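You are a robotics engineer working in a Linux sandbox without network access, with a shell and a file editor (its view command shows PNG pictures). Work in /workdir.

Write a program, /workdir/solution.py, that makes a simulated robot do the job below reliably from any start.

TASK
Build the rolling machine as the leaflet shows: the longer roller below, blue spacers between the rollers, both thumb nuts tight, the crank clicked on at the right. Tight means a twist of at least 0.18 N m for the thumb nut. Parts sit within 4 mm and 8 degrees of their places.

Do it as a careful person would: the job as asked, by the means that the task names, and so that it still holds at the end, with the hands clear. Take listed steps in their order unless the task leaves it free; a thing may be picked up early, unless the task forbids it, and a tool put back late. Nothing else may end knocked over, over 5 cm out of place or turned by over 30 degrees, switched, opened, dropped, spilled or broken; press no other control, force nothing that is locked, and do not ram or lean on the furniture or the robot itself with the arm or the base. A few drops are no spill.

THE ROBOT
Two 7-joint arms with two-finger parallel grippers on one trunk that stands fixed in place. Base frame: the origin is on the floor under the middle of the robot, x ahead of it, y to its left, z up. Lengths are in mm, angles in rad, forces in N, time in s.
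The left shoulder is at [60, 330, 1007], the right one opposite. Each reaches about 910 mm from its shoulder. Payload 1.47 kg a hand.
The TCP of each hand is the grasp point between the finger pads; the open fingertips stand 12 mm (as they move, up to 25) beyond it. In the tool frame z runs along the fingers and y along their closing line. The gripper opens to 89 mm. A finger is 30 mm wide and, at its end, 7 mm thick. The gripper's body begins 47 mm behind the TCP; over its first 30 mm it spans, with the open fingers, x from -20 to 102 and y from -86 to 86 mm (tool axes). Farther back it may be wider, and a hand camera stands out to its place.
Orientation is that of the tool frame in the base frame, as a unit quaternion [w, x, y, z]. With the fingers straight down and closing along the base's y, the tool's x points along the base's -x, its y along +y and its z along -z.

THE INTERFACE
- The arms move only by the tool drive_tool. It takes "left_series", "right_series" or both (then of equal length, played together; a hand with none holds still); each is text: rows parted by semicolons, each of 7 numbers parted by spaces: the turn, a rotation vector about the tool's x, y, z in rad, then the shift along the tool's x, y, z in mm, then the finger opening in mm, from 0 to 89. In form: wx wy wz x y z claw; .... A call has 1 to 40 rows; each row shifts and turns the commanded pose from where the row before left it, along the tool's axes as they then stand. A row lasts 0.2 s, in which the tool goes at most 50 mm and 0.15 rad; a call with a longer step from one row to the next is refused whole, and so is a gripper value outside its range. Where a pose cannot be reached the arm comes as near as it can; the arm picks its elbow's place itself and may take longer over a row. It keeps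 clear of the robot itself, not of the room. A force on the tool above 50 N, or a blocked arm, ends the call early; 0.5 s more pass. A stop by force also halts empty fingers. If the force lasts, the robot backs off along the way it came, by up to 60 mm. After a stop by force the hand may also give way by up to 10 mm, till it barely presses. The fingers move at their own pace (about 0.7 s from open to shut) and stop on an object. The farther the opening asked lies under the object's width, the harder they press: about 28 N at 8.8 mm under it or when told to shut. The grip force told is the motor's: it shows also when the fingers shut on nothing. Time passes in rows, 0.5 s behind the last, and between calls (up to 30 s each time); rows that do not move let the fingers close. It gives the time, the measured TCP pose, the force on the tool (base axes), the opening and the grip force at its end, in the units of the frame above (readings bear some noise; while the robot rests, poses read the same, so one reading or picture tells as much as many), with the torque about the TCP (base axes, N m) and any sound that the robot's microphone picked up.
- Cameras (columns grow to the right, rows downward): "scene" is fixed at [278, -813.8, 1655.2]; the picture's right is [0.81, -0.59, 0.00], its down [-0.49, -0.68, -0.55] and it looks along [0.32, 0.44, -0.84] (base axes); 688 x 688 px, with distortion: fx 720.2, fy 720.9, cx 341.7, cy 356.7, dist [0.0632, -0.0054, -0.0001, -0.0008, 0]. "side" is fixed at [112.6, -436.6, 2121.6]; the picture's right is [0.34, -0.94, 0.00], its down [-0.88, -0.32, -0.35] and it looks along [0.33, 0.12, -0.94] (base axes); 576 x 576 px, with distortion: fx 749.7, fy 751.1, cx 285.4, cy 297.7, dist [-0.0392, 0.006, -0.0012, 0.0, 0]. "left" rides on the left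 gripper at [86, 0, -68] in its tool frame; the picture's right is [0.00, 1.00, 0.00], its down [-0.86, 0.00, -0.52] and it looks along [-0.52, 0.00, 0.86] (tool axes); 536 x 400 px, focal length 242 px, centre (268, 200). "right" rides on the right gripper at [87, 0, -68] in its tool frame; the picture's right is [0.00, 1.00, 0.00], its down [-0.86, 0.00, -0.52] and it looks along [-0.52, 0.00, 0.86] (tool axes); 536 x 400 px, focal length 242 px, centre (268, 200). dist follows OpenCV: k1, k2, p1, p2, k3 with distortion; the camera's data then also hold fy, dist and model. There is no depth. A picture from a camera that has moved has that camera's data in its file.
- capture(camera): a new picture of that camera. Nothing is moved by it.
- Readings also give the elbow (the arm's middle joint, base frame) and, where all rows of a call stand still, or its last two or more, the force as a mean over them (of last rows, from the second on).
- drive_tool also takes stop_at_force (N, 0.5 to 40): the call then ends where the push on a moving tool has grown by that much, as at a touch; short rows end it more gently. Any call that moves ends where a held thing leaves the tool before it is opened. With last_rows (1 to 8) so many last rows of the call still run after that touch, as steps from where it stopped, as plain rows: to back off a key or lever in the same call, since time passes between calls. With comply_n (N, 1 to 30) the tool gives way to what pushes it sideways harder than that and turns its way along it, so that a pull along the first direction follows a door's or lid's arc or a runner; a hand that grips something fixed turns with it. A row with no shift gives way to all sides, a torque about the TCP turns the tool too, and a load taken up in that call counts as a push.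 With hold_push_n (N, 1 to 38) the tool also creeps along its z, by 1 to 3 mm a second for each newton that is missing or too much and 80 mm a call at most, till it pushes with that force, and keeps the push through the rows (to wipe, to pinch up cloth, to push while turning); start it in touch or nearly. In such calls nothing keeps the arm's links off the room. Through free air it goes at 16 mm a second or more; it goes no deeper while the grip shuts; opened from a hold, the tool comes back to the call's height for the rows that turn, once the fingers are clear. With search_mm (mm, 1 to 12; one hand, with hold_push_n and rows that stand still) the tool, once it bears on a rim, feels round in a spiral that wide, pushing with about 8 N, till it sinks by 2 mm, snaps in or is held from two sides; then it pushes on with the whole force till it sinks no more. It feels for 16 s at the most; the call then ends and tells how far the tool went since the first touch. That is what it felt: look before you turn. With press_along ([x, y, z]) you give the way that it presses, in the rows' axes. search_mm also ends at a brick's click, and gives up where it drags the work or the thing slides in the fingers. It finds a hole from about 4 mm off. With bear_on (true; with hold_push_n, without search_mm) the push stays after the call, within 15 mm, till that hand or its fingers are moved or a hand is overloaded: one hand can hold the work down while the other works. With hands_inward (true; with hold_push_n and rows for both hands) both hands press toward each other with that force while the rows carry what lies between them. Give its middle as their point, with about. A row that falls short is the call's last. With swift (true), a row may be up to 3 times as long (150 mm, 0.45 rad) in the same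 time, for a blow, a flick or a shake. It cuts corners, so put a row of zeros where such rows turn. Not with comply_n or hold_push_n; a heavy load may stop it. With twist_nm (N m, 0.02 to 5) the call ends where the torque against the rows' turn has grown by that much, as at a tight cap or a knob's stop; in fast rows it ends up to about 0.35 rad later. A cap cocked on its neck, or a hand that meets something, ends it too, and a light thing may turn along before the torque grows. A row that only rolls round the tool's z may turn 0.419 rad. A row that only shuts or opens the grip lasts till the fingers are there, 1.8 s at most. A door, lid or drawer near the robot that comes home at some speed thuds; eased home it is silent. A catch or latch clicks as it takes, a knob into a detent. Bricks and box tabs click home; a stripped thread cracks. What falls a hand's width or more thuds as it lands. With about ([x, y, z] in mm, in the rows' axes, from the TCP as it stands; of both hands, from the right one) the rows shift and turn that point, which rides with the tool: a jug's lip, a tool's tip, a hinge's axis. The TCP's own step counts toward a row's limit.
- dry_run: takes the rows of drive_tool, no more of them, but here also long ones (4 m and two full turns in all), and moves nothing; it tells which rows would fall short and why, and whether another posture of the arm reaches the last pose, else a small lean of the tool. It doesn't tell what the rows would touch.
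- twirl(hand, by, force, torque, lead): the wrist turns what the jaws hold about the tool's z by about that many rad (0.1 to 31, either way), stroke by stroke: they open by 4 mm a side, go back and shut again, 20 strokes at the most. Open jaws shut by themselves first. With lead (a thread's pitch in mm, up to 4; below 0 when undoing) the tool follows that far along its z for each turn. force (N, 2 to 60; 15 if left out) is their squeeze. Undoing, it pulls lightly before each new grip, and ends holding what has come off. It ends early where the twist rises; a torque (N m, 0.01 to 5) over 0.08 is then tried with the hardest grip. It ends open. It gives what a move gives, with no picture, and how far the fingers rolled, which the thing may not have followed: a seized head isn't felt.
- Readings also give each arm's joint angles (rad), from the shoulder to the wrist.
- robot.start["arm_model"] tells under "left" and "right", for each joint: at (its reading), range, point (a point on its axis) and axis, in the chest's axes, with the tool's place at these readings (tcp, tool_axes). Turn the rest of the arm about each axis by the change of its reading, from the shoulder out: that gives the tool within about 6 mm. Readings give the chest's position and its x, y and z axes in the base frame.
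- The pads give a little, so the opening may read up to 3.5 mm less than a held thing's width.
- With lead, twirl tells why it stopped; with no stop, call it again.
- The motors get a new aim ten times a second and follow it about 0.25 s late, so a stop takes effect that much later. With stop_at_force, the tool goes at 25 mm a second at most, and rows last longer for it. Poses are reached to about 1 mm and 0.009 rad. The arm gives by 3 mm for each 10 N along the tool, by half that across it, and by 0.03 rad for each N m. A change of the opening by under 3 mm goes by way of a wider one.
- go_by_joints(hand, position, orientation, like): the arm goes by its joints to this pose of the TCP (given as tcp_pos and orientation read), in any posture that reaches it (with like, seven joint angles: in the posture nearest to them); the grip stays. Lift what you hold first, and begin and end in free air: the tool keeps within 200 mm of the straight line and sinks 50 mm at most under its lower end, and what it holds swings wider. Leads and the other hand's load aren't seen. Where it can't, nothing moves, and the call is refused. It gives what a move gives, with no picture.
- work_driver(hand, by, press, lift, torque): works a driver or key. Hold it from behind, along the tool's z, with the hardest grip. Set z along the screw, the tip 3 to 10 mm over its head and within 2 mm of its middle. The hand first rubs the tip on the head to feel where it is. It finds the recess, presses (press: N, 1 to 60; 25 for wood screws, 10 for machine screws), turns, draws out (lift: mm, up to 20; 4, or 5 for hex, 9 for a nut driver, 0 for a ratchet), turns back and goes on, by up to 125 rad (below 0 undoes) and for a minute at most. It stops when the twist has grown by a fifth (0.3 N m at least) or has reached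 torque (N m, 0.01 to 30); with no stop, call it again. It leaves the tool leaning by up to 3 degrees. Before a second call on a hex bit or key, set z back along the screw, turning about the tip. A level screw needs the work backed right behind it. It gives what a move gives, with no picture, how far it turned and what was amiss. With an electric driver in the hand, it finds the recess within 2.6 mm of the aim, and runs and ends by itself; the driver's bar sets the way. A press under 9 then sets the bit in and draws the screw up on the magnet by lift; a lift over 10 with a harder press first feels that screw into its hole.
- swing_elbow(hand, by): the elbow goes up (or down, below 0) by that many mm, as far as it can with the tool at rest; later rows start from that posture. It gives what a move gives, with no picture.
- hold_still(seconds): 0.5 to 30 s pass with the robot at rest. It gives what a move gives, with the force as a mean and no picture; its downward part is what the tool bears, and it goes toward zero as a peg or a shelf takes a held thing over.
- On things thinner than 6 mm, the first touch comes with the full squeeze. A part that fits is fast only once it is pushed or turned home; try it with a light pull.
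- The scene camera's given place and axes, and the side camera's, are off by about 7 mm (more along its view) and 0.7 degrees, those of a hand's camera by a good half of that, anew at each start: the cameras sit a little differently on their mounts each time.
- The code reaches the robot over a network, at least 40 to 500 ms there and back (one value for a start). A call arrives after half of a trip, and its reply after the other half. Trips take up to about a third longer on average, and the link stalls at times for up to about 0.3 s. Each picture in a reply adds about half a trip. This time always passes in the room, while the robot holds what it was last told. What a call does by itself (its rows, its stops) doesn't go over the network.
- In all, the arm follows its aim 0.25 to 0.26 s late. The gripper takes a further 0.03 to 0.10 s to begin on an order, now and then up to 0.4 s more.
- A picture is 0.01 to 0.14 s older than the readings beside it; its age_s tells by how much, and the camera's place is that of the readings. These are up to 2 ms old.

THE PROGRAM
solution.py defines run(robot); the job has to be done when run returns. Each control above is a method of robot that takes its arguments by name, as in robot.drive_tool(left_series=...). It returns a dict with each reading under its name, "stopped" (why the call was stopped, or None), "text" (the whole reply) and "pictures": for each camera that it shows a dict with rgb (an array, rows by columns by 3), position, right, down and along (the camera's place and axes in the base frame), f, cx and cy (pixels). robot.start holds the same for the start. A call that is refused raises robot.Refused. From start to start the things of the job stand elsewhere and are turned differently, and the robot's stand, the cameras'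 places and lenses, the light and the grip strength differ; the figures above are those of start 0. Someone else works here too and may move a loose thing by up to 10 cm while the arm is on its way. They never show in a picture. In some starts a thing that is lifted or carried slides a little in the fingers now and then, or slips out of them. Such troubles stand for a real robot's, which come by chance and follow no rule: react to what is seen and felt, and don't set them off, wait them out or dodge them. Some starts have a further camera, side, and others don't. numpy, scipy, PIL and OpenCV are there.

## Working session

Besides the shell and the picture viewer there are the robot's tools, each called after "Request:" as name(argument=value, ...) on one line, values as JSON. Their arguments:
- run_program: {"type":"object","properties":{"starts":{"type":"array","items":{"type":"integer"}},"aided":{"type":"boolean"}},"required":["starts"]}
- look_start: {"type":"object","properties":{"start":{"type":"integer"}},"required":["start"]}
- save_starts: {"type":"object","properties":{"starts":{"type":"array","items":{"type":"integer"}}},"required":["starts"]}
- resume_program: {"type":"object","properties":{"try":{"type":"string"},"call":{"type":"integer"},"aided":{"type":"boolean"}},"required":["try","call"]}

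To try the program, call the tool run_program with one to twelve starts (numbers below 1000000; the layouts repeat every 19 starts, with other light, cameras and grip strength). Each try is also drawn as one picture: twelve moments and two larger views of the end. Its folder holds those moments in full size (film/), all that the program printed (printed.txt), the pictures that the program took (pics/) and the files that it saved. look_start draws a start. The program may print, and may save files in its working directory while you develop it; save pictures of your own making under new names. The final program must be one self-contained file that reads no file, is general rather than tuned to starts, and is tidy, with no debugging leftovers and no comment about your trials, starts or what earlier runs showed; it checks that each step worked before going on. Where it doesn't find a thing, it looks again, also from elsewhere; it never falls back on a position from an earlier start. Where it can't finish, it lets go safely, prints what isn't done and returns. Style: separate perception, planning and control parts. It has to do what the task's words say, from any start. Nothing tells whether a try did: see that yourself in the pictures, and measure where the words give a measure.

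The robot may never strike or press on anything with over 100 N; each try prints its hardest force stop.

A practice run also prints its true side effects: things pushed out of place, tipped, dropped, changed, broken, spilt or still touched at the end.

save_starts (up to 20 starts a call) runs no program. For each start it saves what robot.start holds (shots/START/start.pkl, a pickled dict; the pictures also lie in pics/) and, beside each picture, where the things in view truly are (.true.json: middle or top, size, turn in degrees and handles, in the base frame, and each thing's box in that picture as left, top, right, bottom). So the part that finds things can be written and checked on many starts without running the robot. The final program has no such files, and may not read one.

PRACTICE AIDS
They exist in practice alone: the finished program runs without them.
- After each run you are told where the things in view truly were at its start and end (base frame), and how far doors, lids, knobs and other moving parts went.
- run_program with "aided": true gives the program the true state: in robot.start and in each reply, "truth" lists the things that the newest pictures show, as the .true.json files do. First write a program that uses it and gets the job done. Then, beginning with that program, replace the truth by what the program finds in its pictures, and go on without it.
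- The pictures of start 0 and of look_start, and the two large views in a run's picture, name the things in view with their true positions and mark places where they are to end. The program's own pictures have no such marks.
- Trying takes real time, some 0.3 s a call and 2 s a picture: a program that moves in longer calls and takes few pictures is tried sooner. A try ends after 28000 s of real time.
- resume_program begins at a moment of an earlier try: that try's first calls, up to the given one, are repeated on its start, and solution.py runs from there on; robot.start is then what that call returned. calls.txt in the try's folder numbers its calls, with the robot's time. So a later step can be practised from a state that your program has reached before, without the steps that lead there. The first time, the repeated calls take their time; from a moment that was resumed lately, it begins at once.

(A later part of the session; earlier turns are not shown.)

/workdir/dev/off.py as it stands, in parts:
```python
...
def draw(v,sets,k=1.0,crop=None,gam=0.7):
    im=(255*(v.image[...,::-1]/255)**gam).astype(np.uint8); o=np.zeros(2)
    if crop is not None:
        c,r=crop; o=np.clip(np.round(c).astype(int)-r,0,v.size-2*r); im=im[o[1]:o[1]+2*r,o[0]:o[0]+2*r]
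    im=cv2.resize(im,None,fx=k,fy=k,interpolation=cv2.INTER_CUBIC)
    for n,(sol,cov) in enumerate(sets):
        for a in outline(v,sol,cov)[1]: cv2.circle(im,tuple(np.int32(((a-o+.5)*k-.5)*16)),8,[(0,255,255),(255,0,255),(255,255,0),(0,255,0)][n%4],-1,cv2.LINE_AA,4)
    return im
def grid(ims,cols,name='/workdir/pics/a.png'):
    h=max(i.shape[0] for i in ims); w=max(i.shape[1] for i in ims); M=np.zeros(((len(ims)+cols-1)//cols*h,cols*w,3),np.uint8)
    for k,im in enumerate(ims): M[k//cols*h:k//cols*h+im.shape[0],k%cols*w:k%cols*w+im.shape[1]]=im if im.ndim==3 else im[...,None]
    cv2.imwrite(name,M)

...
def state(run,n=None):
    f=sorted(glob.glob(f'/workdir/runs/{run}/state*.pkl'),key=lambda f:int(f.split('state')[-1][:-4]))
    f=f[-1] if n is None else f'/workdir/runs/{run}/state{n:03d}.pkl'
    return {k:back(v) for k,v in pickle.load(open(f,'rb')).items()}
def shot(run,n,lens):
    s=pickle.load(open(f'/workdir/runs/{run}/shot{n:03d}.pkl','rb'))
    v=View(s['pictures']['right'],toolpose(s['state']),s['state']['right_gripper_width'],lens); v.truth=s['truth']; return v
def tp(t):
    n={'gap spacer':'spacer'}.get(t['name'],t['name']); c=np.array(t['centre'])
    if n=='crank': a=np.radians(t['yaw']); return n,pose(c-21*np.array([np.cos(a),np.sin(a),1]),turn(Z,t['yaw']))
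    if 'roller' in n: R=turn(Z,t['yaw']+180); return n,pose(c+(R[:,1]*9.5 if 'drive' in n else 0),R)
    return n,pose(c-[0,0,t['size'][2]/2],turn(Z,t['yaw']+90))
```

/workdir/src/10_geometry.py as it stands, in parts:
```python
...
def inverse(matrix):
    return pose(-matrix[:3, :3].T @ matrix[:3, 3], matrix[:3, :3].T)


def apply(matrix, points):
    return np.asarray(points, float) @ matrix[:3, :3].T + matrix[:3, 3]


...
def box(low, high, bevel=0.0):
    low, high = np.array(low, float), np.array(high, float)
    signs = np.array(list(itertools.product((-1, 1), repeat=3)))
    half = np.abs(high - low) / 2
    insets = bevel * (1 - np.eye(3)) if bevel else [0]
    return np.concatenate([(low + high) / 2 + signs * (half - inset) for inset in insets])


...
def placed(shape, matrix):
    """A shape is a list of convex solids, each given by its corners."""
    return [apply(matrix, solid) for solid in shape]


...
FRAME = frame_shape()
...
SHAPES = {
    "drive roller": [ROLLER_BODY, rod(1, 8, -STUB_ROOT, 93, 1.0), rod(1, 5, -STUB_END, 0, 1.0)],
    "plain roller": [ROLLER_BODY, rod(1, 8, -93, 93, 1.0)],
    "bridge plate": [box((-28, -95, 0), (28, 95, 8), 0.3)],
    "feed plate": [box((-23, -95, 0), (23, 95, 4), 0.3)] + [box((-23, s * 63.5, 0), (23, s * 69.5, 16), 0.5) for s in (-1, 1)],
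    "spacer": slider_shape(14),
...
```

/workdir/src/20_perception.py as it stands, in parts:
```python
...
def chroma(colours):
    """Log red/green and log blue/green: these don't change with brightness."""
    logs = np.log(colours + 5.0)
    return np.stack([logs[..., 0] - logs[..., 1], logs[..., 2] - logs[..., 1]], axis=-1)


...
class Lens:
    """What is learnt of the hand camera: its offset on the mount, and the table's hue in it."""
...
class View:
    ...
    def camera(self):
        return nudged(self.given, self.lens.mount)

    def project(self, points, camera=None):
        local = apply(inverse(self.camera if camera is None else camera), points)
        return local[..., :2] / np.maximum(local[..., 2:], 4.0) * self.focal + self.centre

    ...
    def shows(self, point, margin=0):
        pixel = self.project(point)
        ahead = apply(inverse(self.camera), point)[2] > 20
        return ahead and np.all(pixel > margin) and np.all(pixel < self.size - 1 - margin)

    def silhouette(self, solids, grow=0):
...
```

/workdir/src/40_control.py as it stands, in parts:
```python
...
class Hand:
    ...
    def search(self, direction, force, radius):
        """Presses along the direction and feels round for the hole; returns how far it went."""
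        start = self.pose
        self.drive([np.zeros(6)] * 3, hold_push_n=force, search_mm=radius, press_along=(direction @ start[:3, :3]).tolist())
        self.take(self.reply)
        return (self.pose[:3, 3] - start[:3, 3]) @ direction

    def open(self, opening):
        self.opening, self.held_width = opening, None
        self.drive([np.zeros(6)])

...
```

View /workdir/pics/a.png

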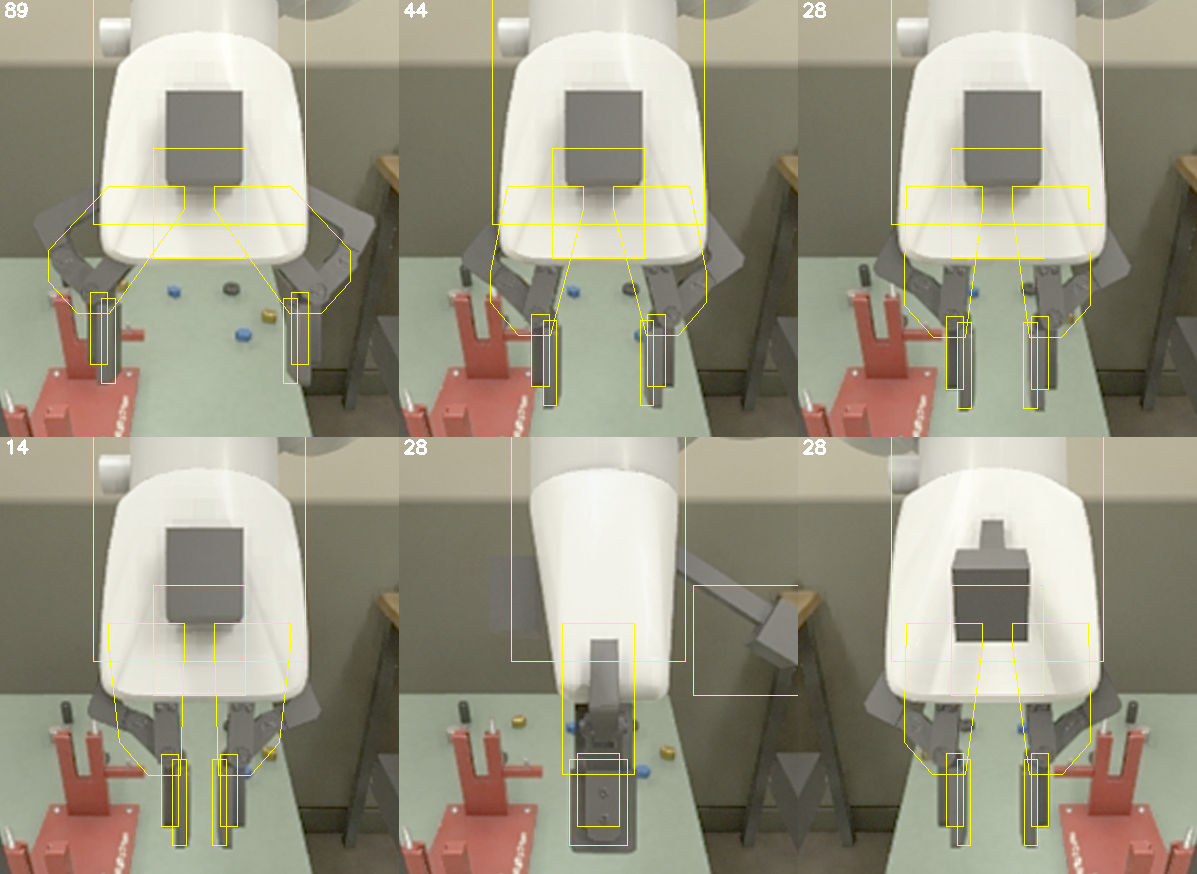

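```bash
cd /workdir/dev && grep -h "seen spacer" ../runs/011_start16/log.txt | cut -c1-40 | tr '\n' ';'; python3 - <<'E'
from off import *
import os
ims=[]
def crops(run,ns,pt,r=26,k=3.6):
    lens=state(run)['lens']
    for n in ns:
        if not os.path.exists(f'/workdir/runs/{run}/shot{n:03d}.pkl'): continue
        v=shot(run,n,lens)
        if pt is None: p=min((t['centre'] for t in v.truth),key=lambda c:np.linalg.norm(c-apply(v.tool,(0,0,60))))
        else: p=pt
        if v.shows(p,10):
            im=draw(v,[],k=k,crop=(v.project(p),r),gam=.6); cv2.putText(im,f'{run[9:]}:{n}',(4,16),0,.5,(255,255,255),1); ims.append(im)
crops('011_start16',(39,40,50,51),None)
crops('011_start16',range(53,60),(470,-95,755))
crops('011_start16',range(53,60),(388,-264,747))
crops('011_start17',range(46,54),(649,-329,757))
crops('011_start8',(19,20,31,32,43,44),None)
grid(ims,6)
for run,n in (('011_start16',56),('011_start17',50)):
    v=shot(run,n,Lens()); print([(t['name'],t['centre'],t['yaw'],t['tilt']) for t in v.truth if 'spacer' in t['name'] or 'block' in t['name']])
E
```

```text
  seen spacer 1.00 0.86 <[-0.3 -0.3 -0. ;  seen spacer 1.00 0.88 <[-0.  -0.2 -0.2;  seen spacer 1.00 0.92 <[-0.1 -0.4 -0.1;  seen spacer 0.99 0.91 <[ 0.  -0.1 -0.2;  seen spacer 0.55 0.87 <[-1.  -0.2  0. ;  seen spacer 0.75 0.67 <[-1.2  0.1  0.1;  seen spacer 0.71 0.88 <[1.  0.2 0. ] [;  seen spacer 0.75 0.67 <[-2.9 -0.1  0.1;[('gap spacer', [388.0, -264.0, 747.0], 56.0, 90), ('pressure block', [341.0, -321.0, 749.0], 171.0, 0), ('gap spacer', [470.0, -95.0, 755.0], -21.0, 0), ('pressure block', [425.0, -485.0, 749.0], -7.0, 0)]
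[('gap spacer', [610.0, -218.0, 825.0], 90.0, 2), ('pressure block', [610.0, -217.0, 857.0], -90.0, 3), ('gap spacer', [610.0, -383.0, 825.0], -91.0, 2), ('pressure block', [649.0, -329.0, 757.0], -109.0, 0)]
```

View /workdir/pics/a.png

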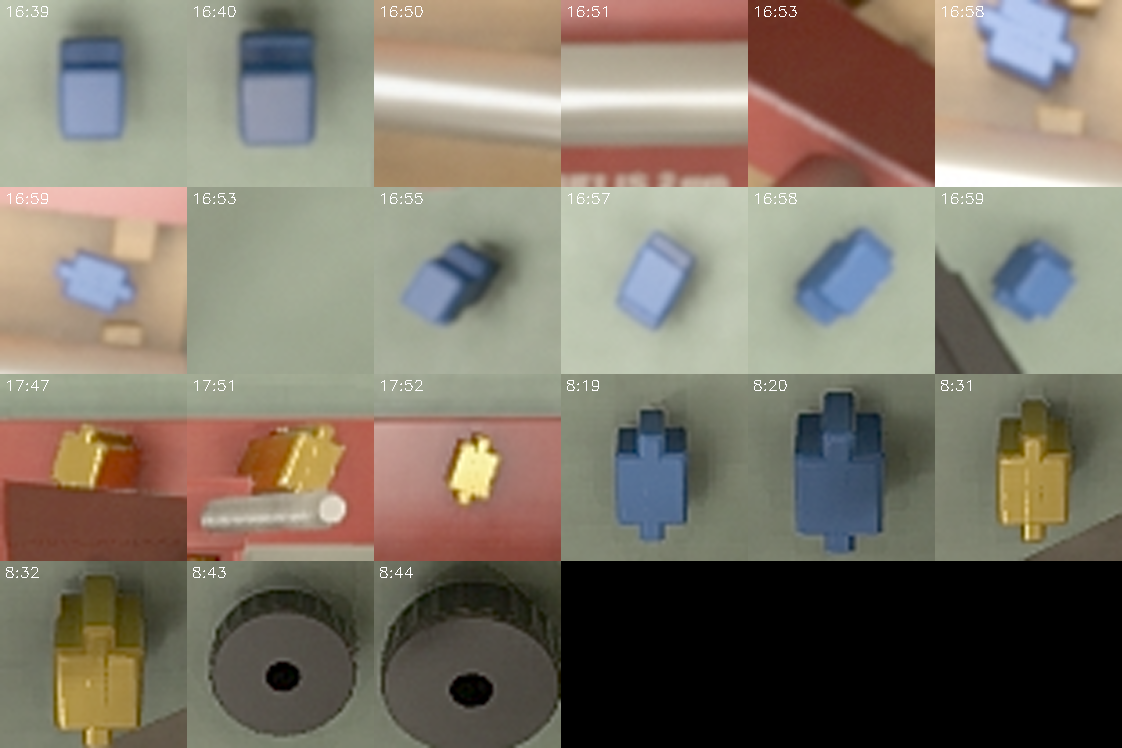

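```bash
cd /workdir/dev && cat > t23.py <<'E'
# alignment error (true) that would result from: believed-at-grip / near fit, with the frame fit of the same picture
from off import *
import re
def pos(l): return np.array([float(x) for x in re.search(r' t [\d.]+ \((.*?)\)',l)[1].split()])
def vec(s): return np.array([float(x) for x in s.split()])
A=[]
for run in sys.argv[1:]:
    st=state(run); lens=st['lens']; F=st['scene'].frame; T=np.round(F[:3,3]/10)*10; out=[]
    L=open(f'/workdir/runs/{run}/log.txt').read().split('\n')
    for i,l in enumerate(L):
        if 'SHOT' in l: sh=int(l.split()[-1])
        if l.startswith('STEP'): k=l
        if 'gripped' in l: b=vec(re.search(r'<\[(.*?)\]',l)[1]); first=True
        if 'in hand' in l and first and any(w in k for w in('spacer','block')) and 'frame' in L[i+1]:
            first=False; v=shot(run,sh,lens)
            t=min(v.truth,key=lambda t:np.linalg.norm(np.array(t['centre'])-apply(v.tool,(0,0,25))))
            p=apply(inverse(v.tool),t['centre'])
            if np.linalg.norm(p-(0,0,25))>8 or t['tilt']>5: continue
            n=vec(re.search(r'<\[(.*?)\]',l)[1]); f=vec(re.search(r'<\[(.*?)\]',L[i+1])[1])
            fe=v.tool[:3,:3].T@(F[:3,3]+f-T)
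            out.append((p[0],p[1],b[0],n[0],n[1]+b[1],fe[0],fe[1]))
    o=np.array(out); A.append(o)
    if len(o): print(run[4:],'true x',o[:,0].round(1),'grip',o[:,2].round(1),'near',(o[:,2]+o[:,3]).round(1),'| y near',o[:,4].round(1),'| frame err x',o[:,5].round(1),'y',o[:,6].round(1))
o=np.concatenate([a for a in A if len(a)])
for name,e in (('grip x',o[:,0]-o[:,2]+o[:,5]),('near x',o[:,0]-o[:,2]-o[:,3]+o[:,5]),('half x',o[:,0]-o[:,2]-o[:,3]/2+o[:,5]),('zero y',o[:,6]),('near y',o[:,6]-o[:,4])): print(name,e.mean().round(2),e.std().round(2),np.abs(e).max().round(2))
E
python3 t23.py $(cd ../runs; ls -d 011_*)
```

```text
start10 true x [0.6] grip [0.7] near [0.] | y near [0.8] | frame err x [-0.6] y [1.]
start11 true x [-0.3  1.3  1.  -1.5] grip [-0.8  0.2  0.9 -0.1] near [-0.5  0.4  1.3 -0.9] | y near [-0.5 -0.6 -1.1 -0.7] | frame err x [ 0.4 -0.1  0.2 -0.2] y [-0.8 -1.2 -1.  -1.5]
start12 true x [ 0.5 -0.8  0.3 -0.8] grip [-0.2 -1.1  1.  -0.1] near [-0.2 -1.3 -0.1 -0.9] | y near [0.7 0.2 0.4 0.6] | frame err x [-0.8 -0.4 -0.6 -0.3] y [1.  0.3 1.1 0.6]
start13 true x [ 2.  -0.3 -0.8 -1.4] grip [ 0.5  0.1 -0.2 -0.5] near [ 0.9 -0.5 -0.5 -1.5] | y near [-0.7 -0.8 -1.  -0.8] | frame err x [-0.1 -0.4 -0.1 -0.4] y [-1.1 -1.2 -1.2 -0.9]
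start14 true x [-0.2 -1.5  0.4 -2.1] grip [-0.3 -0.2  0.1 -0.3] near [-0.9 -1.5  0.1 -2. ] | y near [0.7 0.6 0.3 0.2] | frame err x [-0.7 -0.7 -0.7 -0.9] y [0.8 0.5 0.8 0.2]
start15 true x [-2.2 -1.1 -1.8  0.1 -2.9 -1.8 -0.9] grip [-0.5 -0.  -0.9  0.7 -0.  -0.1  0.3] near [-0.8 -0.1 -0.5  0.7 -0.7 -1.   0.2] | y near [1.1 1.2 1.4 0.9 1.1 0.8 1. ] | frame err x [0.8 0.8 0.7 0.7 0.8 0.8 0.6] y [1.1 1.1 1.2 0.9 0.7 0.7 0.6]
start16 true x [-0.1] grip [0.4] near [0.2] | y near [-0.1] | frame err x [0.8] y [0.3]
start17 true x [-0.6 -0.3 -1.7] grip [-0.4  0.4 -0.3] near [ 0.6  0.7 -0.7] | y near [0.7 0.7 0.1] | frame err x [1.2 1.4 1. ] y [1.  0.6 0.7]
start18 true x [-0.9 -0.9 -1.8  1.4] grip [ 0.5  0.1 -0.5  0.1] near [-1.3 -0.9 -2.4  0.7] | y near [ 0.5  0.7 -0.1  0.4] | frame err x [-0.9 -0.7 -1.1 -0.6] y [1.2 0.6 1.3 0.2]
start7 true x [-2.] grip [-0.] near [-0.3] | y near [-0.1] | frame err x [1.4] y [0.2]
start8 true x [ 1.2 -0.3  0.7  0.6] grip [ 0.6 -0.1 -0.  -0. ] near [-0.2 -0.8  0.  -0.4] | y near [-0.1  0.  -0.2 -0.2] | frame err x [-0.6 -1.  -0.6 -1.1] y [-0.1 -0.4 -0.1 -0.5]
start9 true x [ 0.6  0.3 -1.7  0.5] grip [ 0.7 -0.  -0.2 -0.2] near [ 0.4 -0.3 -1.3  0.1] | y near [-0.9 -0.7 -0.6 -0.7] | frame err x [ 0.1 -0.2 -0.  -0.2] y [-0.5 -0.6 -0.7 -0.6]
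grip x -0.55 0.99 2.7
near x -0.15 0.49 1.42
half x -0.35 0.71 1.85
zero y 0.15 0.82 1.53
near y 0.02 0.4 1.44
```

```bash
cd /workdir/dev && python3 - <<'E'
from off import *
for s in (7,8,9,10,11,12,13,14,15,16,17,18):
    run=f'011_start{s}'; lens=state(run)['lens']; B=[];W=[]
    for n in range(15):
        v=shot(run,n,lens)
        for t in v.truth:
            if t['name']=='pressure block' and v.shows(t['centre'],20):
                k,P=tp(t); m=cv2.erode(np.uint8(v.silhouette(placed(SHAPES[k],P))&~v.silhouette(v.hand+placed(FRAME,state(run)['scene'].frame),3)),np.ones((5,5)))>0; B.append(v._smooth[m])
        R=[t for t in v.truth if t['name']=='plain roller']
        if R:
            k,P=tp(R[0]); 
            for x in (-35,35):
                b=apply(P,box((x-6,-35,-14.5),(x+6,35,-14)))
                if v.shows(b.mean(0),20) and v.camera[2,3]-b[0,2]>2.5*np.linalg.norm(v.camera[:2,3]-b.mean(0)[:2]): W.append(v._smooth[v.silhouette([b])&~v.silhouette(v.hand,3)])
    def st(a):
        a=np.concatenate(a); h=chroma(a)-lens.table_hue; f=-h[:,1]-1.1*abs(h[:,0])
        return 'red %s blue %s f %s light %s'%(np.percentile(h[:,0],(20,50,80)),np.percentile(h[:,1],(20,50,80)),np.percentile(f,(20,50,80)),np.percentile(a[:,1],(50,)).round())
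    print(s,'B',st(B),'| W',st(W) if W else '')
E
```

```text
7 B red [0.22 0.31 0.36] blue [-0.87 -0.76 -0.6 ] f [0.31 0.4  0.56] light [92.] | W red [0.32 0.33 0.34] blue [-0.14 -0.13 -0.11] f [-0.25 -0.24 -0.23] light [116.]
8 B red [0.24 0.31 0.37] blue [-1.05 -0.84 -0.63] f [0.3  0.46 0.72] light [75.] | W red [0.32 0.34 0.35] blue [-0.16 -0.14 -0.13] f [-0.24 -0.23 -0.21] light [95.]
9 B red [0.21 0.3  0.34] blue [-0.94 -0.78 -0.63] f [0.32 0.42 0.68] light [106.] | W red [0.31 0.33 0.34] blue [-0.16 -0.15 -0.13] f [-0.22 -0.21 -0.2 ] light [120.]
10 B red [0.19 0.26 0.32] blue [-0.92 -0.75 -0.55] f [0.29 0.42 0.66] light [120.] | W red [0.31 0.33 0.34] blue [-0.18 -0.15 -0.12] f [-0.22 -0.21 -0.18] light [133.]
11 B red [0.21 0.3  0.35] blue [-0.91 -0.79 -0.64] f [0.33 0.43 0.63] light [100.] | W red [0.3  0.32 0.33] blue [-0.14 -0.13 -0.11] f [-0.24 -0.22 -0.21] light [125.]
12 B red [0.24 0.31 0.36] blue [-0.95 -0.8  -0.64] f [0.32 0.43 0.66] light [92.] | W red [0.32 0.33 0.34] blue [-0.16 -0.13 -0.1 ] f [-0.25 -0.23 -0.21] light [112.]
13 B red [0.24 0.32 0.36] blue [-0.93 -0.79 -0.65] f [0.32 0.43 0.6 ] light [74.] | W red [0.32 0.33 0.34] blue [-0.15 -0.14 -0.13] f [-0.24 -0.22 -0.21] light [111.]
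14 B red [0.26 0.32 0.36] blue [-0.91 -0.78 -0.63] f [0.31 0.42 0.58] light [90.] | W red [0.32 0.33 0.34] blue [-0.15 -0.12 -0.1 ] f [-0.26 -0.24 -0.22] light [104.]
15 B red [0.17 0.27 0.32] blue [-0.89 -0.75 -0.37] f [0.2  0.43 0.57] light [118.] | W red [0.3  0.32 0.36] blue [-0.22 -0.2  -0.13] f [-0.2  -0.19 -0.14] light [164.]
16 B red [0.21 0.28 0.34] blue [-0.89 -0.75 -0.55] f [0.28 0.41 0.56] light [100.] | W red [0.3  0.31 0.33] blue [-0.17 -0.14 -0.12] f [-0.21 -0.2  -0.18] light [139.]
17 B red [0.2  0.27 0.33] blue [-0.92 -0.77 -0.59] f [0.32 0.44 0.67] light [113.] | W red [0.31 0.32 0.34] blue [-0.19 -0.17 -0.14] f [-0.21 -0.19 -0.17] light [123.]
18 B red [0.21 0.27 0.33] blue [-0.88 -0.74 -0.55] f [0.31 0.42 0.55] light [114.] | W red [0.3  0.3  0.32] blue [-0.17 -0.14 -0.12] f [-0.21 -0.19 -0.18] light [159.]
```

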